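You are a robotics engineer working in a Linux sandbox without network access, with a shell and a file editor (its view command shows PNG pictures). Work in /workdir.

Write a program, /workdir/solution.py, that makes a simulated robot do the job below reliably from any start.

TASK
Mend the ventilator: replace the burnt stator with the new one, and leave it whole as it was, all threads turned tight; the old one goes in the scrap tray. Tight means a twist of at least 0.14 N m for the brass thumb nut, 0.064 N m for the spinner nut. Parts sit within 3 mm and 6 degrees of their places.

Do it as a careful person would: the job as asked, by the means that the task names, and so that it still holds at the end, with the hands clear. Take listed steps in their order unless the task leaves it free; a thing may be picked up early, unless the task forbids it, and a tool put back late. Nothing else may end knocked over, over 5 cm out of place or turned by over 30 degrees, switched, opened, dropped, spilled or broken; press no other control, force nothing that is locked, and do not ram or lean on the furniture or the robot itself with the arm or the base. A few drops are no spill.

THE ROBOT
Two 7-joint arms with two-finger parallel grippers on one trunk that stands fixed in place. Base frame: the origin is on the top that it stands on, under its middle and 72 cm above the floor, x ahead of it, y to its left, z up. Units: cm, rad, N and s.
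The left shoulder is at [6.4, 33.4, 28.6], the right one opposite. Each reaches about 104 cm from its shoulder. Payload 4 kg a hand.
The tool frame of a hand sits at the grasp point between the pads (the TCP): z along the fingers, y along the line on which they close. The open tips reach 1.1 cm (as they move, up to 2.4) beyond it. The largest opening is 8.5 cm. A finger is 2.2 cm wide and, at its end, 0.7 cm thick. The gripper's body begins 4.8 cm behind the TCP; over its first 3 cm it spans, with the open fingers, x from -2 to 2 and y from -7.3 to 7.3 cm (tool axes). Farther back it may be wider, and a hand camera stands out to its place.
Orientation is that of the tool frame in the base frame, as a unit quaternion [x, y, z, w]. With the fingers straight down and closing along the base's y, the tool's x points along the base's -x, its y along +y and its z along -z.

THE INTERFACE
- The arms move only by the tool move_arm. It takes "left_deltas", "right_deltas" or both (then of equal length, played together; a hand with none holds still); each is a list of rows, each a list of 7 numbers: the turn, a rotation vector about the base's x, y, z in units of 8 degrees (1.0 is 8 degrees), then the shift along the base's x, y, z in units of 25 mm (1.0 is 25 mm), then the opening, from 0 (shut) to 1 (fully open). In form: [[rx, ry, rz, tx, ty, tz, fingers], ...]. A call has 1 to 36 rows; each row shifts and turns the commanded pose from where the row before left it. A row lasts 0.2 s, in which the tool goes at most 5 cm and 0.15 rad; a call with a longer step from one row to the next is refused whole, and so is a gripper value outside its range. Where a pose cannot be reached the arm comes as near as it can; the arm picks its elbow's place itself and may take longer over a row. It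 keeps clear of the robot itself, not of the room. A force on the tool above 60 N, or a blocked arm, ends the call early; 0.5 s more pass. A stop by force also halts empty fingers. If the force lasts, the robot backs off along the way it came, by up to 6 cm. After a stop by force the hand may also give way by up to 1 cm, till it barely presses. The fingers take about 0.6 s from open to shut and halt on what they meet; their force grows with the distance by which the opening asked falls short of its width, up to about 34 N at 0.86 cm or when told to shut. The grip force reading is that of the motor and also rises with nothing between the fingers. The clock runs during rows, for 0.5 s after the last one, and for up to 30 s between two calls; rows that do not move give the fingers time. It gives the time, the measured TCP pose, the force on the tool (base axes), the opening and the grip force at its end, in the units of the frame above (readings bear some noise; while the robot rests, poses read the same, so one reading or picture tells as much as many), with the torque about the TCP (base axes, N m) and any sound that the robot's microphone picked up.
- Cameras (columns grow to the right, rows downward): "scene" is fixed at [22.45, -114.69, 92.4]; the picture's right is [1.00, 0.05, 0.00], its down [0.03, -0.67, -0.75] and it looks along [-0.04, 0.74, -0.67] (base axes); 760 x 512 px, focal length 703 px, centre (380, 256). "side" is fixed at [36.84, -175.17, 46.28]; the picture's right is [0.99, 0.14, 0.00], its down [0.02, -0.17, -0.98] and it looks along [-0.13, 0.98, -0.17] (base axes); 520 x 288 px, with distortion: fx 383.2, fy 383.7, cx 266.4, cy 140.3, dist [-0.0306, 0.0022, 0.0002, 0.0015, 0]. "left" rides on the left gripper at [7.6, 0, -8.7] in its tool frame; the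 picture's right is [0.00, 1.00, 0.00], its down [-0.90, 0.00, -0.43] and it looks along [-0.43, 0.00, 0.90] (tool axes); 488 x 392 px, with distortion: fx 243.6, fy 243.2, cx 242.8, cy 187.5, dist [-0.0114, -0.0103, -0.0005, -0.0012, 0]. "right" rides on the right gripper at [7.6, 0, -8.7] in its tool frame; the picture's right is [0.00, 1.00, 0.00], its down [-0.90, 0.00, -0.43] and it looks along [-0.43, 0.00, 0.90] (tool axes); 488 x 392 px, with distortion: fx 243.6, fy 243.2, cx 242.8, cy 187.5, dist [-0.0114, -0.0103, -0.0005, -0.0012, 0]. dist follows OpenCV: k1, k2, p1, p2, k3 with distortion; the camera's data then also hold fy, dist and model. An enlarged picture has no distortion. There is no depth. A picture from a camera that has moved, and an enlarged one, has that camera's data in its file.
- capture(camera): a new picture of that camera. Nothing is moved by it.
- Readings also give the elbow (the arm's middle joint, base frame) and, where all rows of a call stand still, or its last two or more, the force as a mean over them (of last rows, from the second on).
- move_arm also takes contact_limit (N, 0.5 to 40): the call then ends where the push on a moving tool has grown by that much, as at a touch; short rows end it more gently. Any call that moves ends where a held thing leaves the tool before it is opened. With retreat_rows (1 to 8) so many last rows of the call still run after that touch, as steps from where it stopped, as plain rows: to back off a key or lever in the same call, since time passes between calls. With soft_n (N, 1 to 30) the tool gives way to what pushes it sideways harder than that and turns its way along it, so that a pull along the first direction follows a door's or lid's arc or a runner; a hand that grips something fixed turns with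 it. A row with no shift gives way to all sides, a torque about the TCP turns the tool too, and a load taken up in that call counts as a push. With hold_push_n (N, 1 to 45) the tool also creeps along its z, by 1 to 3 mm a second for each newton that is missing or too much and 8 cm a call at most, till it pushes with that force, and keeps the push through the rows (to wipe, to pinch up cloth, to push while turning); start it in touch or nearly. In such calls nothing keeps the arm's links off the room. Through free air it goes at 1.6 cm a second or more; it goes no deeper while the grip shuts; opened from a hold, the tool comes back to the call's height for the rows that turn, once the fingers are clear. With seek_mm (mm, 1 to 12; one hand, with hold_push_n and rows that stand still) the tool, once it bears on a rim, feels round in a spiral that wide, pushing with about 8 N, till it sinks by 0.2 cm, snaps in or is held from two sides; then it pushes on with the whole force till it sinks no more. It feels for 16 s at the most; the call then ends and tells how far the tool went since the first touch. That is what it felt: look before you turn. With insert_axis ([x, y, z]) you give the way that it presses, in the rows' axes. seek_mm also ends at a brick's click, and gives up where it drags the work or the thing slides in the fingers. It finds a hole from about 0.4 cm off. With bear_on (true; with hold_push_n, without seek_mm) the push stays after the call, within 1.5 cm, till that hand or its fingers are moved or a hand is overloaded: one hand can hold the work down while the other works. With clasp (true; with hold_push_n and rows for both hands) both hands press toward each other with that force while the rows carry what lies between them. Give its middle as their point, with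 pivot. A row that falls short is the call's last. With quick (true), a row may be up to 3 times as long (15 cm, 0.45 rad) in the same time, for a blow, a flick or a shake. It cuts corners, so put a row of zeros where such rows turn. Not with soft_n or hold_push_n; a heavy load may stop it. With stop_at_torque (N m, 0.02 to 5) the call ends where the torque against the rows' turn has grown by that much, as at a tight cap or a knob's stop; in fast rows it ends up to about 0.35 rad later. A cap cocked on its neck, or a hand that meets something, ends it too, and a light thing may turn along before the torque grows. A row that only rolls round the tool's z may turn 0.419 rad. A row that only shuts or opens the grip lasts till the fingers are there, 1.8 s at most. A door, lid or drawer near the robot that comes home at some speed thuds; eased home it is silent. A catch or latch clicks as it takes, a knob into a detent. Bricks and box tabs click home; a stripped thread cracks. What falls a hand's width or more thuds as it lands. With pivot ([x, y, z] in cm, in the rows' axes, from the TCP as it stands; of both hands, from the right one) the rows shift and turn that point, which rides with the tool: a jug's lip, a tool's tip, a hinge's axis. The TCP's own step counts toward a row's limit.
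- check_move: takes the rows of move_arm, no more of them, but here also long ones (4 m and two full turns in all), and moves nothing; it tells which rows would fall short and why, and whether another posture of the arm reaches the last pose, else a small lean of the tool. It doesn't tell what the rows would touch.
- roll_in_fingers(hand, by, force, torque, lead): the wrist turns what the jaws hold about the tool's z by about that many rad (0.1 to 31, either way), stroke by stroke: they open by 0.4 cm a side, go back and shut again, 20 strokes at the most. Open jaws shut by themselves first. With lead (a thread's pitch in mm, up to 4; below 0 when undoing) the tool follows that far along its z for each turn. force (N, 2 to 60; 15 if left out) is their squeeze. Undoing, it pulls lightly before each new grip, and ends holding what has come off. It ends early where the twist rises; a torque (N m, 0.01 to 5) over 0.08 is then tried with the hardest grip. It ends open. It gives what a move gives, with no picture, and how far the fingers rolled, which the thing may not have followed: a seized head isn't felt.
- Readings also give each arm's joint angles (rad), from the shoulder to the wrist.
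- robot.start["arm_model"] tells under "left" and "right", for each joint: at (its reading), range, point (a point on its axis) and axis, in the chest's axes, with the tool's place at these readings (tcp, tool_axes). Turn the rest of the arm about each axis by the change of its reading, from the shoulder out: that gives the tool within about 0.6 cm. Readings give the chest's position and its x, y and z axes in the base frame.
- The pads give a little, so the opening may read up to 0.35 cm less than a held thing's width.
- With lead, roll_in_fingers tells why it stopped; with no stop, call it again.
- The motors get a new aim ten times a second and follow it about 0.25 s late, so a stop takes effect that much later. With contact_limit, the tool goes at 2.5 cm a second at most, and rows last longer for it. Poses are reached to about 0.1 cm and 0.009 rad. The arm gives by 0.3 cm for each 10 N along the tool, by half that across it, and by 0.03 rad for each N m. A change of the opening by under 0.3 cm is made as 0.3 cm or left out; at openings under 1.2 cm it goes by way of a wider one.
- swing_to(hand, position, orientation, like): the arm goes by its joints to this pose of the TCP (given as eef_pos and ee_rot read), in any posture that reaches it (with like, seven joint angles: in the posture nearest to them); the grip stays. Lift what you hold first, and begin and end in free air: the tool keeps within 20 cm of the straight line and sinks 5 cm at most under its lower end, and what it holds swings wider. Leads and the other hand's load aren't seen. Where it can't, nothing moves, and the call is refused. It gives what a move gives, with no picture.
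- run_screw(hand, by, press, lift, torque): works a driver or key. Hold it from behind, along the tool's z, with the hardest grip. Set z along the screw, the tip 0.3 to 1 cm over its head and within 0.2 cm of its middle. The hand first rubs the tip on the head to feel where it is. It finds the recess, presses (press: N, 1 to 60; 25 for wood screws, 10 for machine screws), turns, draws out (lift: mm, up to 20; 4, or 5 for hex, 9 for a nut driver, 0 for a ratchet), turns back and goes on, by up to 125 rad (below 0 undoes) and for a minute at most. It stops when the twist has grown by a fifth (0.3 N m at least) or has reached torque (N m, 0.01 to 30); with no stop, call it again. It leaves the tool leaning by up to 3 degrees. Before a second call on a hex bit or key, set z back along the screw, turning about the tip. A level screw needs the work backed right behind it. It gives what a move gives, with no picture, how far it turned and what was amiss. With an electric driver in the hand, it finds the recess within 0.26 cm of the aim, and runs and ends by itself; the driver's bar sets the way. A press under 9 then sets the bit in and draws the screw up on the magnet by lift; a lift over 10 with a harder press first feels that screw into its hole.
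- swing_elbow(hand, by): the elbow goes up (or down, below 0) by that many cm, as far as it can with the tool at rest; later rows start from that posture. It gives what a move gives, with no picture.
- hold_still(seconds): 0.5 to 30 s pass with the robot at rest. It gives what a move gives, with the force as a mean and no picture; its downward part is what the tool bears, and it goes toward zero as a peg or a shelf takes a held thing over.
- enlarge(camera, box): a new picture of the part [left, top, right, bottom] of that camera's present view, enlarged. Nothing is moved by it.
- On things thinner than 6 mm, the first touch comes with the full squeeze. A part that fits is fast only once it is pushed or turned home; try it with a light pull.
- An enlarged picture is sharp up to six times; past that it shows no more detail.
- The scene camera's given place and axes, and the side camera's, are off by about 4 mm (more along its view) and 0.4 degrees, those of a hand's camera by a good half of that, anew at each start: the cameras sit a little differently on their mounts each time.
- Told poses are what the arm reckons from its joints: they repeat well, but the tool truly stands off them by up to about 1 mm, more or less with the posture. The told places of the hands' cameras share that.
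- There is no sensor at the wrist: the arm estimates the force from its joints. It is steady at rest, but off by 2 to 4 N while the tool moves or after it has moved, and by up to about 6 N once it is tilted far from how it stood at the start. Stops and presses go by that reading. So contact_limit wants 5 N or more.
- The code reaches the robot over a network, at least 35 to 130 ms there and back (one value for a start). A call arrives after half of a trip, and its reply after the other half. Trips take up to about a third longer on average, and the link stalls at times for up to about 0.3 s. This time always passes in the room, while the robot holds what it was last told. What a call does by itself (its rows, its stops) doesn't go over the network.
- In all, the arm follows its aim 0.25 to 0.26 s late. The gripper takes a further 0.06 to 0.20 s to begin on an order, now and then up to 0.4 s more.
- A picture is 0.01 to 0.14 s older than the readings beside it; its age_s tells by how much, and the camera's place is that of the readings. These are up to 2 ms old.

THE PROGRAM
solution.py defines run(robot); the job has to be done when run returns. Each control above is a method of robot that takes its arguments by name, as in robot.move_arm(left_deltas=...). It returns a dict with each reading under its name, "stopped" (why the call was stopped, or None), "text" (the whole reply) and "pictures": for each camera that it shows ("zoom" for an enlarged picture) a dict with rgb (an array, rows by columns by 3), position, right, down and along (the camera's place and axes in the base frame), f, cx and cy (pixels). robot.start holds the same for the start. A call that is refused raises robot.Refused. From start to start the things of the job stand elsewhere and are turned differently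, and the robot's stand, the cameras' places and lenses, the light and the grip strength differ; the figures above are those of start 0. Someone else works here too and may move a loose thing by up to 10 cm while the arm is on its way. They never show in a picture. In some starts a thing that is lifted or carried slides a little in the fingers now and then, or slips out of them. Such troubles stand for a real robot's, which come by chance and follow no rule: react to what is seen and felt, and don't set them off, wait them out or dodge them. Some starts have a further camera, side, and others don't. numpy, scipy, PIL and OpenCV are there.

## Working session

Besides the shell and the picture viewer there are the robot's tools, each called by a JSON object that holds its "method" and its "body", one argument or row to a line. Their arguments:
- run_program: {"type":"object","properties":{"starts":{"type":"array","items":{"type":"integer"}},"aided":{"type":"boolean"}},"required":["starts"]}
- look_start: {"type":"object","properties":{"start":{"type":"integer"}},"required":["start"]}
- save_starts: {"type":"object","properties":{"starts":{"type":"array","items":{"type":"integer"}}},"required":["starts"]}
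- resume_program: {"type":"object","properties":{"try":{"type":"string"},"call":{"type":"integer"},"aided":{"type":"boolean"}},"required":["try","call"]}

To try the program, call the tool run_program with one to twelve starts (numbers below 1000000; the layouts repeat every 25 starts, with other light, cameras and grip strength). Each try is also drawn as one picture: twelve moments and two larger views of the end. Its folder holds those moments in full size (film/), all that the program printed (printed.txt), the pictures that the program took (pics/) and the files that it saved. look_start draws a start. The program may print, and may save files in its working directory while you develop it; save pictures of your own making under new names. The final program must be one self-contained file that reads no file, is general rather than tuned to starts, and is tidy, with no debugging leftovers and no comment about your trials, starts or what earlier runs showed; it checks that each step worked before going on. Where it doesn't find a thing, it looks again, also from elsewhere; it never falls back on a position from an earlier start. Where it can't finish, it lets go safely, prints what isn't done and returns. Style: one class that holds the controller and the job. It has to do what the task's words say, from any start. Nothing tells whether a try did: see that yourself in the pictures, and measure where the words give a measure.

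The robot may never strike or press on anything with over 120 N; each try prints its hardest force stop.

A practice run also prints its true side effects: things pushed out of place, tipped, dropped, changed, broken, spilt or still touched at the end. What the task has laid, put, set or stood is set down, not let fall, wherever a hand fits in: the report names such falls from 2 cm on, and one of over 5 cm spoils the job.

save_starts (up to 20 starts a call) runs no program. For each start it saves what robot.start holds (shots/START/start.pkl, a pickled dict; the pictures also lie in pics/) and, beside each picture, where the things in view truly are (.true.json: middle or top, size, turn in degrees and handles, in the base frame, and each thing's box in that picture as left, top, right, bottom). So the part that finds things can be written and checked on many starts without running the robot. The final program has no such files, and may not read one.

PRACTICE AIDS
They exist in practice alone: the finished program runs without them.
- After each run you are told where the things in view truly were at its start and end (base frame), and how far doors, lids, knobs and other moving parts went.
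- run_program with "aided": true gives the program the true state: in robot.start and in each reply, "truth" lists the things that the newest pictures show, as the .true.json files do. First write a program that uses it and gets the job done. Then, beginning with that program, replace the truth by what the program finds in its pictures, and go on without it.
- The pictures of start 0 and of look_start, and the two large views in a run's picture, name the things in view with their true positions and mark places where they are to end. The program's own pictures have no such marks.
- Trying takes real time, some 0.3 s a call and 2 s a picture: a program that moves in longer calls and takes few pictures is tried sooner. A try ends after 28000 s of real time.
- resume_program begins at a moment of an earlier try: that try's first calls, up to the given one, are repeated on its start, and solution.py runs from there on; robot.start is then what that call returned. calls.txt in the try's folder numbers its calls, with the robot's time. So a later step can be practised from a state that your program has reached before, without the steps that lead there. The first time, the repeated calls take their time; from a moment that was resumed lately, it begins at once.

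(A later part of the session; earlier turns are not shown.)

{"method": "run_program", "body": {
  "starts": [1101,1102,1103,1104,1105,1106,1108,1109,1110,1113,1119,1124],
  "aided": true
}}

```text
start 1101: the program ran to its end; ended at 1588 s after 975 calls; force stops 0; side effects: none; picture: runs/035_start1101/film.png
truly, at the start (base frame, cm): rear motor shell middle [14.2, -10.0, 5.0], turned 90.0 degrees; new stator middle [5.0, -21.4, 2.2], turned 107.0 degrees; cage rotor middle [14.2, -10.0, 7.6], turned 90.0 degrees; front motor shell middle [14.2, -10.0, 7.0], turned 90.0 degrees; fan impeller middle [14.6, -9.5, 12.1], turned 90.0 degrees; dust collar middle [14.2, -10.0, 9.5], turned 90.0 degrees; brass thumb nut middle [17.1, -13.0, 8.3], turned 90.0 degrees; brass thumb nut middle [11.2, -7.1, 8.3], turned 90.0 degrees; spinner nut middle [14.2, -10.0, 15.0], turned 90.0 degrees; burnt stator middle [14.2, -10.0, 4.3], turned 90.0 degrees; scrap tray top [15.7, 19.0, 0.4], turned -90.0 degrees
truly, at the end (base frame, cm): rear motor shell middle [14.2, -10.0, 5.0], turned 90.0 degrees; new stator middle [14.2, -9.9, 4.3], turned 90.0 degrees; front motor shell middle [14.2, -9.9, 7.0], turned 90.0 degrees; fan impeller middle [14.6, -9.4, 12.1], turned 88.0 degrees; dust collar middle [14.2, -9.9, 9.5], turned 93.0 degrees; brass thumb nut middle [17.1, -12.9, 8.3], turned -121.0 degrees; brass thumb nut middle [11.2, -7.0, 8.3], turned -142.0 degrees; spinner nut middle [14.2, -9.9, 15.0], turned -99.0 degrees; burnt stator middle [15.7, 19.0, 2.6], turned 90.0 degrees; scrap tray top [15.7, 19.0, 0.4], turned -90.0 degrees
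0
[778 1310s] insert left 299.93
[784 1314s]    held collar True 0.54 moved [0.03, 0.09, -0.0] tilt 0.2 err [-0.01, 0.07, -0.08]  tilt 0 rec 71
[790 1320s]    held collar True 0.5 moved [0.0, -0.06, 0.0] tilt 0.2 err [0.01, 0.08, -0.01]  tilt 0 rec 72
[799 1332s]    inspect collar True 0.66 [14.17, -9.9, 8.8] err [-0.03, 0.0, 0.0]  tilt 0 built rec 73
[799 1332s] install impeller
[808 1343s] swing left
[817 1354s]    seat impeller 0.48 ('err', [-0.01, 0.09]) 21.7 ['rear moto [14.2, -10.0, 5.0] y91 t0', 'cage roto [14.2, -10.0, 7.6] y118 t0']
[817 1354s] take impeller right 0 -79.89
[827 1369s]    inspect impeller True 0.69 [-6.14, 20.05, 0.0] err [-0.14, -0.01, 0.0] 0.0 tilt 0  rec 76
[836 1380s] insert right 81.66
[843 1390s]    held impeller True 0.5 moved [0.02, 0.02, 0.0] tilt 0.1 err [0.02, 0.08, 0.1] 0.6 tilt 0 rec 77
[854 1403s]    inspect impeller True 0.65 [14.15, -9.91, 10.4] err [0.06, 0.1, 0.0] 0.7 tilt 0 built rec 79
[854 1403s] install spinner
[863 1412s] swing right
[874 1426s]    seat spinner 0.69 ('err', [-0.02, 0.06]) -0.1 ['rear moto [14.2, -10.0, 5.0] y91 t0', 'cage roto [14.2, -10.0, 7.6] y118 t0']
[874 1426s] take spinner left 0 300.09
[879 1431s]    inspect spinner True 0.44 [-3.19, -13.05, 0.0] err [0.01, 0.05, 0.0]  tilt 0  rec 81
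[886 1441s] insert left 659.93
[892 1447s]    held spinner True 0.44 moved [-0.02, -0.04, 0.0] tilt 0.0 err [0.01, 0.05, 0.1]  tilt 0 rec 82
[903 1457s]    inspect spinner True 0.42 [14.19, -9.93, 14.04] err [-0.01, 0.07, -0.06]  tilt 0 built rec 84
[903 1457s] screw_on spinner
[909 1461s]    inspect spinner True 0.43 [14.2, -9.89, 14.04] err [-0.0, 0.11, -0.06]  tilt 0 built rec 86
[915 1468s] bar_blades ('spinner', 282, 0, 120)
[918 1475s] wind ('spinner', 282, 0, 120) -2.5 0.4
[927 1512s] tighten ('spinner', 282, 0, 120)
[931 1538s] comes_off ('spinner', 282, 0, 120)
[936 1544s]     comes_off -> False
[966 1573s] centred; first 0 ['cage roto [14.2, -9.9, 7.6] y84 t0', 'fan impel [14.6, -9.4, 12.1] y88 t0']
[968 1577s] withdraw
[973 1586s] swing left
[975 1588s] ['rear moto [14.2, -10.0, 5.0] y90 t0', 'new stato [14.2, -9.9, 4.3] y90 t0', 'cage roto [14.2, -9.9, 7.6] y84 t0', 'front mot [14.2, -9.9, 7.0] y90 t0', 'fan impel [14.6, -9.4, 12.1] y88 t0', 'dust coll [14.2, -9.9, 9.5] y93 t0', 'brass thu [17.1, -12.9, 8.3] y-121 t0', 'brass thu [11.2, -7.0, 8.3] y-142 t0', 'spinner n [14.2, -9.9, 15.0] y-99 t0', 'burnt sta [15.7, 19.0, 2.6] y90 t0', 'scrap tra [15.7, 19.0, 0.4] y-90 tNone']
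[975 1588s] DONE

start 1102: the program ran to its end; ended at 1656 s after 1026 calls; force stops 0; side effects: none; picture: runs/035_start1102/film.png
truly, at the start (base frame, cm): rear motor shell middle [19.2, -15.0, 5.0], turned 90.0 degrees; new stator middle [17.6, -30.2, 2.2], turned -14.0 degrees; front motor shell middle [19.2, -15.0, 7.0], turned 90.0 degrees; fan impeller middle [19.6, -14.5, 12.1], turned 90.0 degrees; dust collar middle [19.2, -15.0, 9.5], turned 90.0 degrees; brass thumb nut middle [22.1, -17.9, 8.3], turned 90.0 degrees; brass thumb nut middle [16.3, -12.1, 8.3], turned 90.0 degrees; spinner nut middle [19.2, -15.0, 15.0], turned 90.0 degrees; burnt stator middle [19.2, -15.0, 4.3], turned 90.0 degrees; scrap tray top [20.7, 14.0, 0.4], turned -90.0 degrees
truly, at the end (base frame, cm): rear motor shell middle [19.2, -15.0, 5.0], turned 90.0 degrees; new stator middle [19.2, -15.0, 4.3], turned 0.0 degrees; cage rotor middle [19.2, -15.0, 7.6], turned 85.0 degrees; front motor shell middle [19.2, -15.0, 7.0], turned 90.0 degrees; fan impeller middle [19.6, -14.5, 12.1], turned 88.0 degrees; dust collar middle [19.2, -15.0, 9.5], turned 87.0 degrees; brass thumb nut middle [22.2, -17.9, 8.3], turned -123.0 degrees; brass thumb nut middle [16.3, -12.0, 8.3], turned -147.0 degrees; spinner nut middle [19.2, -15.0, 15.0], turned -41.0 degrees; burnt stator middle [20.8, 14.1, 2.6], turned 90.0 degrees; scrap tray top [20.7, 14.0, 0.4], turned -90.0 degrees
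nspect collar True 0.74 [7.51, -11.48, 0.0] err [0.01, -0.08, 0.0]  tilt 0  rec 85
[846 1400s] insert left 330.19
[852 1405s]    held collar True 0.5 moved [0.04, -0.02, 0.0] tilt 0.1 err [0.02, -0.05, -0.01]  tilt 0 rec 86
[859 1416s]    inspect collar True 0.63 [19.16, -15.06, 8.8] err [-0.04, -0.06, -0.0]  tilt 0 built rec 87
[859 1416s] install impeller
[868 1427s] swing left
[875 1435s]    seat impeller 0.48 ('err', [0.03, -0.03]) 32.9 ['rear moto [19.2, -15.0, 5.0] y91 t0', 'cage roto [19.2, -15.0, 7.6] y125 t0']
[875 1435s] take impeller right 0 321.79
[883 1442s]    inspect impeller True 0.69 [20.94, -56.59, 0.0] err [0.06, -0.07, 0.0] 0.8 tilt 0  rec 90
[889 1451s] insert right 332.88
[897 1459s]    held impeller True 0.57 moved [-0.01, 0.01, -0.0] tilt 0.2 err [0.05, 0.08, -0.01] 0.9 tilt 0 rec 91
[906 1470s]    inspect impeller True 0.66 [19.29, -15.02, 10.4] err [0.07, 0.03, -0.0] -0.6 tilt 0 built rec 93
[906 1470s] install spinner
[911 1477s] swing right
[920 1487s]    seat spinner 0.7 ('err', [0.07, -0.07]) 0.2 ['rear moto [19.2, -15.0, 5.0] y91 t0', 'cage roto [19.2, -15.0, 7.6] y125 t0']
[920 1487s] take spinner left 0 60.18
[924 1491s]    inspect spinner True 0.37 [18.16, 1.82, 0.0] err [0.06, -0.08, 0.0]  tilt 0  rec 95
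[933 1502s] insert left 60.19
[939 1508s]    held spinner True 0.4 moved [-0.05, -0.02, 0.0] tilt 0.2 err [0.03, -0.02, 0.08]  tilt 0 rec 96
[951 1519s]    inspect spinner True 0.4 [19.25, -15.14, 14.04] err [0.05, -0.14, -0.06]  tilt 0 built rec 98
[951 1519s] screw_on spinner
[958 1528s]    inspect spinner True 0.38 [19.29, -15.04, 14.04] err [0.09, -0.04, -0.06]  tilt 0 built rec 100
[964 1535s] bar_blades ('spinner', 288, 0, 120)
[967 1541s] wind ('spinner', 288, 0, 120) -2.5 0.4
[976 1579s] tighten ('spinner', 288, 0, 120)
[980 1604s] comes_off ('spinner', 288, 0, 120)
[985 1610s]     comes_off -> False
[1014 1639s] centred; first 0 ['cage roto [19.2, -15.0, 7.6] y85 t0', 'fan impel [19.6, -14.5, 12.1] y88 t0']
[1016 1644s] withdraw
[1024 1653s] swing left
[1026 1656s] ['rear moto [19.2, -15.0, 5.0] y90 t0', 'new stato [19.2, -15.0, 4.3] y0 t0', 'cage roto [19.2, -15.0, 7.6] y85 t0', 'front mot [19.2, -15.0, 7.0] y90 t0', 'fan impel [19.6, -14.5, 12.1] y88 t0', 'dust coll [19.2, -15.0, 9.5] y87 t0', 'brass thu [22.2, -17.9, 8.3] y-123 t0', 'brass thu [16.3, -12.0, 8.3] y-147 t0', 'spinner n [19.2, -15.0, 15.0] y-41 t0', 'burnt sta [20.8, 14.1, 2.6] y90 t0', 'scrap tra [20.7, 14.0, 0.4] y-90 tNone']
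[1026 1656s] DONE

start 1103: the program ran to its end; ended at 729 s after 450 calls; force stops 0; side effects: none; picture: runs/035_start1103/film.png
truly, at the start (base frame, cm): rear motor shell middle [19.2, 25.0, 5.0], turned 90.0 degrees; new stator middle [1.8, 12.5, 2.2], turned 166.0 degrees; front motor shell middle [19.2, 25.0, 7.0], turned 90.0 degrees; fan impeller middle [19.6, 25.5, 12.1], turned 90.0 degrees; brass thumb nut middle [22.2, 22.0, 8.3], turned 90.0 degrees; brass thumb nut middle [16.3, 27.9, 8.3], turned 90.0 degrees; spinner nut middle [19.2, 25.0, 15.0], turned 90.0 degrees; burnt stator middle [19.2, 25.0, 4.3], turned 90.0 degrees; scrap tray top [20.7, 54.0, 0.4], turned -90.0 degrees; scrap tray middle [20.7, 54.0, 1.3], turned 90.0 degrees
truly, at the end (base frame, cm): rear motor shell middle [19.2, 25.0, 5.0], turned 90.0 degrees; new stator middle [1.8, 12.5, 2.2], turned 166.0 degrees; cage rotor middle [19.2, 24.9, 7.6], turned 131.0 degrees; front motor shell middle [19.2, 24.9, 7.0], turned 91.0 degrees; fan impeller middle [22.8, 5.5, 1.7], turned 114.0 degrees; dust collar middle [12.0, 15.5, 0.7], turned 122.0 degrees; brass thumb nut middle [9.0, 20.0, 0.9], turned -99.0 degrees; brass thumb nut middle [0.3, 30.5, 1.1], turned -175.0 degrees; spinner nut middle [25.7, -10.0, 1.2], turned -50.0 degrees; burnt stator middle [19.2, 25.0, 4.3], turned 91.0 degrees; scrap tray top [20.7, 54.0, 0.4], turned -90.0 degrees; leaflet middle [-21.7, 27.0, 13.3], turned 95.0 degrees; scrap tray middle [20.7, 54.0, 1.3], turned 90.0 degrees
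True 0.54 moved [0.06, -0.05, 0.0] tilt 0.2 err [0.01, -0.06, -0.11]  tilt 0 rec 36
[328 528s]    inspect first nut True 0.69 [8.94, 20.0, 0.0] err [-0.06, 0.0, 0.0]  tilt 0  rec 37
[328 528s] undo second nut
[335 541s]    inspect second nut True 0.45 [16.19, 27.93, 7.4] err [-0.11, 0.03, 0.0]  tilt 0 built rec 38
[341 548s] wind ('second nut', -45, 6, 84) 6.3 0.6
[370 651s] comes_off ('second nut', -45, 6, 84)
[377 661s] park second nut
[377 661s] take second nut right 6 -45.24
[384 666s]    inspect second nut True 0.48 [16.19, 27.98, 8.0] err [-0.11, 0.08, 0.0]  tilt 0 built rec 39
[394 678s]    ! move_arm ['stopped in row 5 (right hand): the held thing left the tool; the commanded pose is now the measured one']
[394 678s] lose second nut
[397 681s] LOST second nut ['brass thu [9.0, 20.0, 0.9] y-99 t0', 'brass thu [0.3, 30.5, 1.1] y-175 t90']
[397 681s] regain second nut
[397 681s] search second nut
[420 702s]    guesses second nut [[-0.1, 30.2, 0.8]] recs to 43
[420 702s] examine second nut [-0.11, 30.21, 0.8]
[450 729s]       free fit 4 views [0.13, 30.43, 1.33] tilt 89 toward 95 a 0.40 cpu 11
[450 729s]    examined second nut True ([0.13, 30.43, 1.33], 89, None) lost TRUE ['brass thu [9.0, 20.0, 0.9] y-99 t0', 'brass thu [0.3, 30.5, 1.1] y-175 t90'] rec 51
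[450 729s] FAILED RuntimeError('no hand can get at the second nut')
Traceback (most recent call last):
  File "solution.py", line 1935, in practise
    try: getattr(m,job)(); tap.say('DONE')
         ~~~~~~~~~~~~~~^^
  File "solution.py", line 1993, in mend
    super().mend(); s.robot.capture(camera='scene'); s.robot.say([brief(t) for t in s.robot.truth])
    ~~~~~~~~~~~~^^
  File "solution.py", line 1846, in mend
    self.attempt(*step)
    ~~~~~~~~~~~~^^^^^^^
  File "solution.py", line 1825, in attempt
    step(argument)
    ~~~~^^^^^^^^^^
  File "solution.py", line 1967, in regain
    s.robot.capture(camera='scene'); s.robot.say('LOST',name,[brief(t) for t in s.robot.truth if t['name']==NAMES.get(s.kind(name),name)]); return super().regain(name)
                                                                                                                                                   ~~~~~~~~~~~~~~^^^^^^
  File "solution.py", line 1928, in wrapper
    s.robot.say(_n,*map(fmt,a)); r=_f(s,*a,**k)
                                   ~~^^^^^^^^^^
  File "solution.py", line 1555, in regain
    raise RuntimeError("no hand can get at the %s" % name)
RuntimeError: no hand can get at the second nut

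start 1104: the program ran to its end; ended at 1974 s after 1224 calls; force stops 0; side effects: none; picture: runs/035_start1104/film.png
truly, at the start (base frame, cm): rear motor shell middle [14.2, -10.0, 5.0], turned 90.0 degrees; new stator middle [-2.8, -12.8, 2.2], turned 62.0 degrees; front motor shell middle [14.2, -10.0, 7.0], turned 90.0 degrees; fan impeller middle [14.6, -9.5, 12.1], turned 90.0 degrees; dust collar middle [14.2, -10.0, 9.5], turned 90.0 degrees; brass thumb nut middle [17.1, -12.9, 8.3], turned 90.0 degrees; spinner nut middle [14.2, -10.0, 15.0], turned 90.0 degrees; burnt stator middle [14.2, -10.0, 4.3], turned 90.0 degrees; scrap tray top [15.7, 19.0, 0.4], turned -90.0 degrees
truly, at the end (base frame, cm): rear motor shell middle [14.2, -10.0, 5.0], turned 90.0 degrees; new stator middle [14.3, -10.0, 4.3], turned 90.0 degrees; cage rotor middle [14.2, -10.0, 7.6], turned 83.0 degrees; front motor shell middle [14.2, -10.1, 7.0], turned 90.0 degrees; fan impeller middle [14.6, -9.5, 12.1], turned 88.0 degrees; dust collar middle [14.2, -10.0, 9.5], turned 93.0 degrees; brass thumb nut middle [17.1, -13.0, 8.3], turned -89.0 degrees; brass thumb nut middle [11.2, -7.0, 8.3], turned 172.0 degrees; spinner nut middle [14.2, -10.0, 15.0], turned -124.0 degrees; burnt stator middle [15.7, 19.0, 2.6], turned 90.0 degrees; scrap tray top [15.7, 19.0, 0.4], turned -90.0 degrees
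5, 0.0] err [0.02, -0.05, 0.0]  tilt 0  rec 108
[1039 1697s] insert left 300.03
[1045 1702s]    held collar True 0.41 moved [0.03, 0.01, -0.0] tilt 0.3 err [-0.05, 0.01, -0.02]  tilt 0 rec 109
[1055 1716s]    inspect collar True 0.62 [14.15, -10.0, 8.8] err [-0.05, -0.0, 0.0]  tilt 0 built rec 110
[1055 1716s] install impeller
[1062 1726s] swing left
[1071 1737s]    seat impeller 0.47 ('err', [-0.03, -0.04]) 21.3 ['rear moto [14.2, -10.0, 5.0] y90 t0', 'cage roto [14.2, -10.0, 7.6] y116 t0']
[1071 1737s] take impeller right 0 100.06
[1080 1746s]    inspect impeller True 0.64 [-4.52, 20.05, 0.0] err [-0.02, 0.01, 0.0] 0.1 tilt 0  rec 113
[1089 1758s] insert right 81.28
[1097 1767s]    held impeller True 0.46 moved [0.01, 0.13, -0.0] tilt 0.5 err [0.04, 0.12, 0.14] 0.2 tilt 0 rec 114
[1106 1779s]    inspect impeller True 0.66 [14.2, -10.03, 10.4] err [0.01, -0.01, 0.0] 0.0 tilt 0 built rec 116
[1106 1779s] install spinner
[1112 1787s] swing right
[1123 1801s]    seat spinner 0.57 ('err', [-0.03, -0.08]) 0.0 ['rear moto [14.2, -10.0, 5.0] y90 t0', 'cage roto [14.2, -10.0, 7.6] y116 t0']
[1123 1801s] take spinner left 0 240.29
[1131 1808s]    inspect spinner True 0.45 [-6.02, -25.02, 0.0] err [-0.02, 0.08, 0.0]  tilt 0  rec 118
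[1137 1817s] insert left 600.03
[1143 1824s]    held spinner True 0.38 moved [-0.02, -0.05, -0.0] tilt 0.1 err [0.02, -0.02, 0.03]  tilt 0 rec 119
[1152 1833s]    inspect spinner True 0.44 [14.13, -10.02, 14.04] err [-0.07, -0.02, -0.06]  tilt 0 built rec 121
[1152 1833s] screw_on spinner
[1158 1838s]    inspect spinner True 0.42 [14.12, -10.01, 14.04] err [-0.08, -0.01, -0.06]  tilt 0 built rec 123
[1161 1842s] bar_blades ('spinner', 282, 0, 120)
[1165 1850s] wind ('spinner', 282, 0, 120) -2.5 0.4
[1174 1888s] tighten ('spinner', 282, 0, 120)
[1180 1921s] comes_off ('spinner', 282, 0, 120)
[1185 1928s]     comes_off -> False
[1215 1958s] centred; first 0 ['cage roto [14.2, -10.0, 7.6] y83 t0', 'fan impel [14.6, -9.5, 12.1] y88 t0']
[1217 1962s] withdraw
[1222 1971s] swing left
[1224 1974s] ['rear moto [14.2, -10.0, 5.0] y90 t0', 'new stato [14.3, -10.0, 4.3] y90 t0', 'cage roto [14.2, -10.0, 7.6] y83 t0', 'front mot [14.2, -10.1, 7.0] y90 t0', 'fan impel [14.6, -9.5, 12.1] y88 t0', 'dust coll [14.2, -10.0, 9.5] y93 t0', 'brass thu [17.1, -13.0, 8.3] y-89 t0', 'brass thu [11.2, -7.0, 8.3] y172 t0', 'spinner n [14.2, -10.0, 15.0] y-124 t0', 'burnt sta [15.7, 19.0, 2.6] y90 t0', 'scrap tra [15.7, 19.0, 0.4] y-90 tNone']
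[1224 1974s] DONE

start 1105: the program ran to its end; ended at 1670 s after 1060 calls; force stops 0; side effects: none; picture: runs/035_start1105/film.png
truly, at the start (base frame, cm): rear motor shell middle [19.2, -25.0, 5.0], turned 90.0 degrees; new stator middle [18.1, -44.1, 2.2], turned -130.0 degrees; front motor shell middle [19.2, -25.0, 7.0], turned 90.0 degrees; fan impeller middle [19.6, -24.5, 12.1], turned 90.0 degrees; dust collar middle [19.2, -25.0, 9.5], turned 90.0 degrees; brass thumb nut middle [22.1, -27.9, 8.3], turned 90.0 degrees; brass thumb nut middle [16.3, -22.1, 8.3], turned 90.0 degrees; spinner nut middle [19.2, -25.0, 15.0], turned 90.0 degrees; burnt stator middle [19.2, -25.0, 4.3], turned 90.0 degrees; scrap tray top [20.7, 4.0, 0.4], turned -90.0 degrees; scrap tray middle [20.7, 4.0, 1.3], turned 90.0 degrees
truly, at the end (base frame, cm): rear motor shell middle [19.2, -25.0, 5.0], turned 90.0 degrees; new stator middle [19.1, -25.0, 4.3], turned -90.0 degrees; cage rotor middle [19.2, -25.0, 7.6], turned 90.0 degrees; front motor shell middle [19.2, -25.0, 7.0], turned 90.0 degrees; fan impeller middle [19.6, -24.5, 12.1], turned 92.0 degrees; dust collar middle [19.2, -25.0, 9.5], turned 78.0 degrees; brass thumb nut middle [22.1, -27.9, 8.3], turned -88.0 degrees; brass thumb nut middle [16.3, -22.0, 8.3], turned -122.0 degrees; spinner nut middle [19.2, -25.0, 15.0], turned -85.0 degrees; burnt stator middle [20.7, 4.1, 2.6], turned 90.0 degrees; scrap tray top [20.7, 4.0, 0.4], turned -90.0 degrees
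t 0 300.01
[887 1428s]    inspect collar True 0.73 [22.56, -11.51, 0.0] err [-0.14, -0.01, 0.0]  tilt 0  rec 98
[894 1438s] insert left 300.23
[900 1442s]    held collar True 0.54 moved [-0.13, -0.01, -0.0] tilt 0.4 err [-0.08, 0.02, -0.16]  tilt 0 rec 99
[908 1454s]    inspect collar True 0.63 [19.08, -25.0, 8.8] err [-0.12, -0.0, 0.0]  tilt 0 built rec 100
[908 1454s] install impeller
[913 1458s]    seat impeller 0.56 ('err', [-0.12, 0.03]) 29.8 ['rear moto [19.2, -25.0, 5.0] y90 t0', 'cage roto [19.2, -25.0, 7.6] y127 t0']
[913 1458s] take impeller left -18 168.64
[920 1465s]    inspect impeller True 0.74 [24.08, 24.52, 0.0] err [-0.02, -0.03, 0.0] 0.4 tilt 0  rec 103
[926 1474s] insert left 269.76
[937 1486s]    held impeller True 0.59 moved [-0.02, 0.06, 0.0] tilt 0.2 err [-0.07, 0.02, -0.09] -0.2 tilt 0 rec 104
[949 1499s]    inspect impeller True 0.66 [19.04, -24.99, 10.4] err [-0.05, -0.04, 0.0] -0.8 tilt 0 built rec 106
[949 1499s] install spinner
[956 1506s]    seat spinner 0.56 ('err', [-0.14, 0.06]) 0.2 ['rear moto [19.2, -25.0, 5.0] y90 t0', 'cage roto [19.2, -25.0, 7.6] y127 t0']
[956 1506s] take spinner left 0 150.12
[960 1509s]    inspect spinner True 0.4 [9.16, -11.44, 0.0] err [-0.04, -0.04, 0.0]  tilt 0  rec 108
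[969 1520s] insert left 150.23
[975 1525s]    held spinner True 0.38 moved [0.1, 0.02, 0.0] tilt 0.2 err [0.04, -0.04, -0.11]  tilt 0 rec 109
[987 1536s]    inspect spinner True 0.41 [19.05, -25.06, 14.04] err [-0.05, -0.06, -0.06]  tilt 0 built rec 111
[987 1536s] screw_on spinner
[996 1547s]    inspect spinner True 0.4 [19.03, -25.01, 14.04] err [-0.07, -0.01, -0.06]  tilt 0 built rec 113
[1002 1554s] bar_blades ('spinner', 336, 0, 120)
[1005 1561s] wind ('spinner', 336, 0, 120) -2.5 0.4
[1014 1598s] tighten ('spinner', 336, 0, 120)
[1018 1623s] comes_off ('spinner', 336, 0, 120)
[1023 1629s]     comes_off -> False
[1048 1653s] centred; first 0 ['cage roto [19.2, -25.0, 7.6] y90 t0', 'fan impel [19.6, -24.5, 12.1] y92 t0']
[1050 1657s] withdraw
[1058 1668s] swing left
[1060 1670s] ['rear moto [19.2, -25.0, 5.0] y90 t0', 'new stato [19.1, -25.0, 4.3] y-90 t0', 'cage roto [19.2, -25.0, 7.6] y90 t0', 'front mot [19.2, -25.0, 7.0] y90 t0', 'fan impel [19.6, -24.5, 12.1] y92 t0', 'dust coll [19.2, -25.0, 9.5] y78 t0', 'brass thu [22.1, -27.9, 8.3] y-88 t0', 'brass thu [16.3, -22.0, 8.3] y-122 t0', 'spinner n [19.2, -25.0, 15.0] y-85 t0', 'burnt sta [20.7, 4.1, 2.6] y90 t0', 'scrap tra [20.7, 4.0, 0.4] y-90 tNone']
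[1060 1670s] DONE

start 1106: the program ran to its end; ended at 1640 s after 993 calls; force stops 0; side effects: none; picture: runs/035_start1106/film.png
truly, at the start (base frame, cm): rear motor shell middle [19.2, 25.0, 5.0], turned 90.0 degrees; new stator middle [17.4, 8.5, 2.2], turned 115.0 degrees; cage rotor middle [19.2, 25.0, 7.6], turned 90.0 degrees; front motor shell middle [19.2, 25.0, 7.0], turned 90.0 degrees; fan impeller middle [19.6, 25.5, 12.1], turned 90.0 degrees; dust collar middle [19.2, 25.0, 9.5], turned 90.0 degrees; brass thumb nut middle [22.2, 22.0, 8.3], turned 90.0 degrees; brass thumb nut middle [16.3, 27.9, 8.3], turned 90.0 degrees; spinner nut middle [19.2, 25.0, 15.0], turned 90.0 degrees; burnt stator middle [19.2, 25.0, 4.3], turned 90.0 degrees; scrap tray top [20.7, 54.0, 0.4], turned -90.0 degrees; scrap tray middle [20.7, 54.0, 1.3], turned 90.0 degrees
truly, at the end (base frame, cm): rear motor shell middle [19.2, 25.0, 5.0], turned 90.0 degrees; new stator middle [19.2, 24.9, 4.3], turned 90.0 degrees; cage rotor middle [19.2, 25.0, 7.6], turned 85.0 degrees; front motor shell middle [19.2, 25.0, 7.0], turned 90.0 degrees; fan impeller middle [19.6, 25.4, 12.1], turned 88.0 degrees; dust collar middle [19.2, 25.0, 9.5], turned 29.0 degrees; brass thumb nut middle [22.1, 22.0, 8.3], turned -115.0 degrees; brass thumb nut middle [16.2, 27.9, 8.3], turned -120.0 degrees; spinner nut middle [19.2, 25.0, 15.0], turned -103.0 degrees; burnt stator middle [20.5, 54.0, 2.6], turned 90.0 degrees; scrap tray top [20.7, 54.0, 0.4], turned -90.0 degrees; scrap tray middle [20.7, 54.0, 1.3], turned 90.0 degrees
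ake collar right 0 -0.17
[825 1404s]    inspect collar True 0.74 [9.1, 20.08, 0.0] err [0.0, 0.08, 0.0]  tilt 0  rec 84
[832 1413s] insert right 359.78
[838 1418s]    held collar True 0.54 moved [-0.08, 0.01, -0.0] tilt 0.4 err [-0.1, 0.02, -0.13]  tilt 0 rec 85
[846 1430s]    inspect collar True 0.65 [19.22, 25.07, 8.8] err [0.02, 0.07, -0.0]  tilt 0 built rec 86
[846 1430s] install impeller
[851 1433s]    seat impeller 0.44 ('err', [-0.02, 0.06]) 32.8 ['rear moto [19.2, 25.0, 5.0] y90 t0', 'cage roto [19.2, 25.0, 7.6] y127 t0']
[851 1433s] take impeller right 0 351.61
[857 1438s]    inspect impeller True 0.7 [22.56, -9.94, 0.0] err [0.07, 0.08, 0.0] 0.7 tilt 0  rec 89
[864 1447s] insert right 362.85
[870 1453s]    held impeller True 0.52 moved [0.02, 0.02, -0.0] tilt 0.3 err [-0.01, 0.11, 0.05] 0.8 tilt 0 rec 90
[881 1466s]    inspect impeller True 0.68 [19.24, 25.04, 10.4] err [0.03, 0.09, -0.0] 0.4 tilt 0 built rec 92
[881 1466s] install spinner
[886 1471s]    seat spinner 0.69 ('err', [0.05, 0.05]) -0.2 ['rear moto [19.2, 25.0, 5.0] y90 t0', 'cage roto [19.2, 25.0, 7.6] y127 t0']
[886 1471s] take spinner right 0 299.78
[891 1476s]    inspect spinner True 0.48 [7.67, 9.62, 0.0] err [-0.03, 0.12, 0.0]  tilt 0  rec 94
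[899 1487s] insert right 299.78
[908 1495s]    held spinner True 0.4 moved [-0.02, 0.04, -0.0] tilt 0.2 err [-0.06, 0.14, 0.0]  tilt 0 rec 95
[919 1505s]    inspect spinner True 0.47 [19.22, 25.04, 14.04] err [0.02, 0.04, -0.06]  tilt 0 built rec 97
[919 1505s] screw_on spinner
[926 1512s]    inspect spinner True 0.46 [19.18, 25.01, 14.04] err [-0.02, 0.01, -0.06]  tilt 0 built rec 99
[932 1518s] bar_blades ('spinner', 24, 0, 120)
[935 1526s] wind ('spinner', 24, 0, 120) -2.5 0.4
[944 1565s] tighten ('spinner', 24, 0, 120)
[948 1590s] comes_off ('spinner', 24, 0, 120)
[953 1596s]     comes_off -> False
[982 1624s] centred; first 0 ['cage roto [19.2, 25.0, 7.6] y85 t0', 'fan impel [19.6, 25.4, 12.1] y88 t0']
[984 1628s] withdraw
[991 1638s] swing right
[993 1640s] ['rear moto [19.2, 25.0, 5.0] y90 t0', 'new stato [19.2, 24.9, 4.3] y90 t0', 'cage roto [19.2, 25.0, 7.6] y85 t0', 'front mot [19.2, 25.0, 7.0] y90 t0', 'fan impel [19.6, 25.4, 12.1] y88 t0', 'dust coll [19.2, 25.0, 9.5] y29 t0', 'brass thu [22.1, 22.0, 8.3] y-115 t0', 'brass thu [16.2, 27.9, 8.3] y-120 t0', 'spinner n [19.2, 25.0, 15.0] y-103 t0', 'burnt sta [20.5, 54.0, 2.6] y90 t0', 'scrap tra [20.7, 54.0, 0.4] y-90 tNone', 'scrap tra [20.7, 54.0, 1.3] y90 t0']
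[993 1640s] DONE

start 1108: the program ran to its end; ended at 1590 s after 965 calls; force stops 0; side effects: none; picture: runs/035_start1108/film.png
truly, at the start (base frame, cm): rear motor shell middle [14.2, -10.0, 5.0], turned 90.0 degrees; new stator middle [18.9, -30.2, 2.2], turned 135.0 degrees; front motor shell middle [14.2, -10.0, 7.0], turned 90.0 degrees; fan impeller middle [14.6, -9.5, 12.1], turned 90.0 degrees; dust collar middle [14.2, -10.0, 9.5], turned 90.0 degrees; brass thumb nut middle [17.1, -12.9, 8.3], turned 90.0 degrees; brass thumb nut middle [11.3, -7.1, 8.3], turned 90.0 degrees; spinner nut middle [14.2, -10.0, 15.0], turned 90.0 degrees; burnt stator middle [14.2, -10.0, 4.3], turned 90.0 degrees; scrap tray top [15.7, 19.0, 0.4], turned -90.0 degrees
truly, at the end (base frame, cm): rear motor shell middle [14.3, -10.0, 5.0], turned 90.0 degrees; new stator middle [14.2, -10.0, 4.3], turned 90.0 degrees; cage rotor middle [14.3, -10.0, 7.6], turned 83.0 degrees; front motor shell middle [14.3, -10.0, 7.0], turned 90.0 degrees; fan impeller middle [14.7, -9.4, 12.1], turned 87.0 degrees; dust collar middle [14.3, -10.0, 9.5], turned 57.0 degrees; brass thumb nut middle [17.2, -12.9, 8.3], turned -94.0 degrees; brass thumb nut middle [11.3, -7.0, 8.3], turned -93.0 degrees; spinner nut middle [14.3, -10.0, 15.0], turned -48.0 degrees; burnt stator middle [15.8, 19.0, 2.6], turned 90.0 degrees; scrap tray top [15.7, 19.0, 0.4], turned -90.0 degrees
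[775 1305s]    inspect collar True 0.7 [3.04, -11.49, 0.0] err [0.04, -0.09, 0.0]  tilt 0  rec 70
[781 1313s] insert left 599.91
[787 1318s]    held collar True 0.45 moved [0.03, 0.11, -0.0] tilt 0.1 err [0.02, 0.04, -0.08]  tilt 0 rec 71
[794 1329s]    inspect collar True 0.6 [14.29, -10.11, 8.8] err [-0.01, -0.11, -0.0]  tilt 0 built rec 72
[794 1329s] install impeller
[803 1341s] swing left
[812 1351s]    seat impeller 0.44 ('err', [0.15, 0.09]) 21.5 ['rear moto [14.2, -10.0, 5.0] y90 t0', 'cage roto [14.3, -10.0, 7.6] y116 t0']
[812 1351s] take impeller right 0 280.1
[822 1368s]    inspect impeller True 0.63 [-6.01, 19.95, 0.0] err [0.11, 0.12, 0.0] -0.0 tilt 0  rec 75
[828 1376s] insert right 291.45
[835 1388s]    held impeller True 0.45 moved [0.0, 0.01, 0.0] tilt 0.1 err [0.15, 0.02, 0.07] 0.4 tilt 0 rec 76
[845 1400s]    inspect impeller True 0.64 [14.35, -9.93, 10.4] err [0.06, 0.08, -0.0] 0.4 tilt 0 built rec 78
[845 1400s] install spinner
[855 1411s] swing right
[866 1429s]    seat spinner 0.62 ('err', [0.12, -0.04]) -0.1 ['rear moto [14.2, -10.0, 5.0] y90 t0', 'cage roto [14.3, -10.0, 7.6] y116 t0']
[866 1429s] take spinner left 0 299.73
[871 1434s]    inspect spinner True 0.39 [20.96, 6.5, 0.0] err [-0.04, -0.0, 0.0]  tilt 0  rec 80
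[879 1444s] insert left 299.91
[885 1450s]    held spinner True 0.38 moved [-0.04, 0.05, 0.0] tilt 0.2 err [-0.01, 0.01, -0.01]  tilt 0 rec 81
[897 1461s]    inspect spinner True 0.4 [14.27, -10.07, 14.04] err [-0.03, -0.07, -0.06]  tilt 0 built rec 83
[897 1461s] screw_on spinner
[903 1466s]    inspect spinner True 0.42 [14.31, -10.01, 14.04] err [0.01, -0.01, -0.06]  tilt 0 built rec 85
[909 1472s] bar_blades ('spinner', 282, 0, 120)
[912 1479s] wind ('spinner', 282, 0, 120) -2.5 0.4
[921 1516s] tighten ('spinner', 282, 0, 120)
[925 1542s] comes_off ('spinner', 282, 0, 120)
[930 1548s]     comes_off -> False
[956 1574s] centred; first 0 ['cage roto [14.3, -10.0, 7.6] y83 t0', 'fan impel [14.7, -9.4, 12.1] y87 t0']
[958 1579s] withdraw
[963 1588s] swing left
[965 1590s] ['rear moto [14.3, -10.0, 5.0] y90 t0', 'new stato [14.2, -10.0, 4.3] y90 t0', 'cage roto [14.3, -10.0, 7.6] y83 t0', 'front mot [14.3, -10.0, 7.0] y90 t0', 'fan impel [14.7, -9.4, 12.1] y87 t0', 'dust coll [14.3, -10.0, 9.5] y57 t0', 'brass thu [17.2, -12.9, 8.3] y-94 t0', 'brass thu [11.3, -7.0, 8.3] y-93 t0', 'spinner n [14.3, -10.0, 15.0] y-48 t0', 'burnt sta [15.8, 19.0, 2.6] y90 t0', 'scrap tra [15.7, 19.0, 0.4] y-90 tNone']
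[965 1590s] DONE

start 1109: the program ran to its end; ended at 1664 s after 981 calls; force stops 0; side effects: none; picture: runs/035_start1109/film.png
truly, at the start (base frame, cm): rear motor shell middle [9.2, -15.0, 5.0], turned 90.0 degrees; new stator middle [-6.2, -40.8, 2.2], turned 127.0 degrees; front motor shell middle [9.2, -15.0, 7.0], turned 90.0 degrees; fan impeller middle [9.6, -14.5, 12.1], turned 90.0 degrees; dust collar middle [9.2, -15.0, 9.5], turned 90.0 degrees; brass thumb nut middle [12.1, -18.0, 8.3], turned 90.0 degrees; brass thumb nut middle [6.2, -12.1, 8.3], turned 90.0 degrees; spinner nut middle [9.2, -15.0, 15.0], turned 90.0 degrees; burnt stator middle [9.2, -15.0, 4.3], turned 90.0 degrees; scrap tray top [10.7, 14.0, 0.4], turned -90.0 degrees
truly, at the end (base frame, cm): rear motor shell middle [9.2, -15.1, 5.0], turned 90.0 degrees; new stator middle [9.1, -15.0, 4.3], turned -180.0 degrees; front motor shell middle [9.2, -15.0, 7.0], turned 89.0 degrees; fan impeller middle [9.5, -14.6, 12.1], turned 88.0 degrees; dust collar middle [9.1, -15.0, 9.5], turned 89.0 degrees; brass thumb nut middle [12.1, -18.0, 8.3], turned -142.0 degrees; brass thumb nut middle [6.2, -12.1, 8.3], turned -132.0 degrees; spinner nut middle [9.1, -15.1, 15.0], turned -104.0 degrees; burnt stator middle [10.5, 14.0, 2.6], turned 90.0 degrees; scrap tray top [10.7, 14.0, 0.4], turned -90.0 degrees
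 1339s] insert left 239.87
[776 1344s]    held collar True 0.6 moved [0.01, 0.11, -0.3] tilt 1.3 err [0.04, 0.06, -0.25]  tilt 0 rec 71
[782 1350s]    held collar True 0.53 moved [0.03, 0.03, 0.0] tilt 0.2 err [0.01, 0.14, -0.2]  tilt 3 rec 72
[805 1374s]    inspect collar True 0.59 [9.12, -15.04, 8.8] err [-0.08, -0.04, -0.0]  tilt 0 built rec 73
[805 1374s] install impeller
[812 1384s] swing left
[819 1399s]    seat impeller 0.53 ('err', [-0.06, 0.1]) 20.1 ['rear moto [9.2, -15.1, 5.0] y90 t0', 'cage roto [9.2, -15.0, 7.6] y118 t0']
[819 1399s] take impeller right -18 127.98
[828 1419s]    inspect impeller True 0.75 [11.91, -54.97, 0.0] err [-0.04, -0.02, 0.0] 0.0 tilt 0  rec 76
[835 1428s] insert right 230.08
[850 1460s]    held impeller True 0.56 moved [-0.05, 0.0, 0.0] tilt 0.2 err [-0.05, 0.02, 0.1] 0.0 tilt 0 rec 77
[860 1472s]    inspect impeller True 0.71 [9.12, -15.0, 10.4] err [-0.05, 0.01, -0.0] -0.1 tilt 0 built rec 79
[860 1472s] install spinner
[865 1484s] swing right
[876 1498s]    seat spinner 0.65 ('err', [-0.06, 0.04]) -0.1 ['rear moto [9.2, -15.1, 5.0] y90 t0', 'cage roto [9.2, -15.0, 7.6] y118 t0']
[876 1498s] take spinner left 0 269.74
[885 1506s]    inspect spinner True 0.46 [18.01, -28.14, 0.0] err [0.01, 0.06, 0.0]  tilt 0  rec 81
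[891 1516s] insert left 299.87
[901 1524s]    held spinner True 0.4 moved [0.04, -0.05, 0.0] tilt 0.3 err [-0.0, 0.04, 0.09]  tilt 0 rec 82
[910 1533s]    inspect spinner True 0.48 [9.09, -15.04, 14.04] err [-0.01, 0.06, -0.06]  tilt 0 built rec 84
[910 1533s] screw_on spinner
[916 1538s]    inspect spinner True 0.49 [9.1, -15.05, 14.04] err [0.0, 0.05, -0.06]  tilt 0 built rec 86
[919 1542s] bar_blades ('spinner', 282, 0, 120)
[922 1549s] wind ('spinner', 282, 0, 120) -2.5 0.4
[931 1586s] tighten ('spinner', 282, 0, 120)
[935 1612s] comes_off ('spinner', 282, 0, 120)
[940 1618s]     comes_off -> False
[969 1646s] centred; first 0 ['cage roto [9.1, -15.1, 7.6] y82 t0', 'fan impel [9.5, -14.6, 12.1] y88 t0']
[971 1651s] withdraw
[979 1662s] swing left
[981 1664s] ['rear moto [9.2, -15.1, 5.0] y90 t0', 'new stato [9.1, -15.0, 4.3] y-180 t0', 'cage roto [9.1, -15.1, 7.6] y82 t0', 'front mot [9.2, -15.0, 7.0] y89 t0', 'fan impel [9.5, -14.6, 12.1] y88 t0', 'dust coll [9.1, -15.0, 9.5] y89 t0', 'brass thu [12.1, -18.0, 8.3] y-142 t0', 'brass thu [6.2, -12.1, 8.3] y-132 t0', 'spinner n [9.1, -15.1, 15.0] y-104 t0', 'burnt sta [10.5, 14.0, 2.6] y90 t0', 'scrap tra [10.7, 14.0, 0.4] y-90 tNone']
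[981 1664s] DONE

start 1110: the program ran to its end; ended at 2185 s after 1356 calls; force stops 0; side effects: none; picture: runs/035_start1110/film.png
truly, at the start (base frame, cm): rear motor shell middle [19.2, -15.0, 5.0], turned 90.0 degrees; new stator middle [10.3, -43.9, 2.2], turned 155.0 degrees; cage rotor middle [19.2, -15.0, 7.6], turned 90.0 degrees; front motor shell middle [19.2, -15.0, 7.0], turned 90.0 degrees; fan impeller middle [19.6, -14.5, 12.1], turned 90.0 degrees; dust collar middle [19.2, -15.0, 9.5], turned 90.0 degrees; brass thumb nut middle [22.1, -18.0, 8.3], turned 90.0 degrees; spinner nut middle [19.2, -15.0, 15.0], turned 90.0 degrees; burnt stator middle [19.2, -15.0, 4.3], turned 90.0 degrees; scrap tray top [20.7, 14.0, 0.4], turned -90.0 degrees
truly, at the end (base frame, cm): rear motor shell middle [19.2, -15.0, 5.0], turned 90.0 degrees; new stator middle [19.2, -15.0, 4.3], turned -180.0 degrees; cage rotor middle [19.2, -15.0, 7.6], turned 82.0 degrees; front motor shell middle [19.2, -14.9, 7.0], turned 90.0 degrees; fan impeller middle [19.6, -14.4, 12.1], turned 87.0 degrees; dust collar middle [19.2, -14.9, 9.5], turned 139.0 degrees; brass thumb nut middle [22.2, -17.9, 8.3], turned -82.0 degrees; brass thumb nut middle [16.3, -12.0, 8.3], turned -139.0 degrees; spinner nut middle [19.2, -15.0, 15.0], turned -167.0 degrees; burnt stator middle [20.8, 14.1, 2.6], turned 90.0 degrees; scrap tray top [20.7, 14.0, 0.4], turned -90.0 degrees
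ch impeller
[1181 1931s]    guesses impeller [[25.6, 42.6, 0.8]] recs to 150
[1181 1931s] examine impeller [25.63, 42.63, 0.8]
[1205 1957s]       free fit 4 views [25.65, 42.53, 1.7] tilt 0 toward 0 a 0.66 cpu 0
[1205 1957s]    examined impeller True ([25.65, 42.53, 1.7], 0, 0.66) stands TRUE ['fan impel [26.0, 42.0, 1.7] y-20 t0'] rec 158
[1205 1957s] install impeller
[1211 1966s]    seat impeller 0.51 ('err', [-0.1, 0.14]) 37.8 ['rear moto [19.2, -15.0, 5.0] y90 t0', 'cage roto [19.2, -14.9, 7.6] y132 t1']
[1211 1966s] take impeller left -18 190.43
[1220 1979s]    inspect impeller True 0.73 [25.66, 42.51, 0.0] err [-0.01, -0.05, 0.0] 1.1 tilt 0  rec 161
[1229 1990s] insert left 337.82
[1240 2005s]    held impeller True 0.41 moved [0.01, -0.0, 0.0] tilt 0.2 err [-0.0, -0.01, 0.45] 3.5 tilt 1 rec 162
[1250 2017s]    inspect impeller True 0.65 [19.12, -14.95, 10.4] err [-0.01, -0.0, 0.1] -0.2 tilt 1 built rec 164
[1250 2017s] install spinner
[1255 2024s]    seat spinner 0.6 ('err', [-0.1, 0.02]) -0.1 ['rear moto [19.2, -15.0, 5.0] y90 t0', 'cage roto [19.2, -14.9, 7.6] y132 t0']
[1255 2024s] take spinner left 0 239.81
[1260 2028s]    inspect spinner True 0.44 [20.99, -31.01, 0.0] err [-0.01, -0.01, 0.0]  tilt 0  rec 166
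[1268 2039s] insert left 599.86
[1277 2048s]    held spinner True 0.35 moved [0.05, -0.02, 0.0] tilt 0.1 err [0.08, -0.07, 0.04]  tilt 0 rec 167
[1287 2057s]    inspect spinner True 0.45 [19.17, -14.97, 14.04] err [-0.03, -0.07, -0.06]  tilt 0 built rec 169
[1287 2057s] screw_on spinner
[1293 2062s]    inspect spinner True 0.43 [19.14, -14.95, 14.04] err [-0.06, -0.05, -0.06]  tilt 0 built rec 171
[1297 2068s] bar_blades ('spinner', 288, 0, 120)
[1300 2074s] wind ('spinner', 288, 0, 120) -2.5 0.4
[1309 2111s] tighten ('spinner', 288, 0, 120)
[1313 2136s] comes_off ('spinner', 288, 0, 120)
[1318 2142s]     comes_off -> False
[1347 2169s] centred; first 0 ['cage roto [19.2, -15.0, 7.6] y82 t0', 'fan impel [19.6, -14.4, 12.1] y87 t0']
[1349 2174s] withdraw
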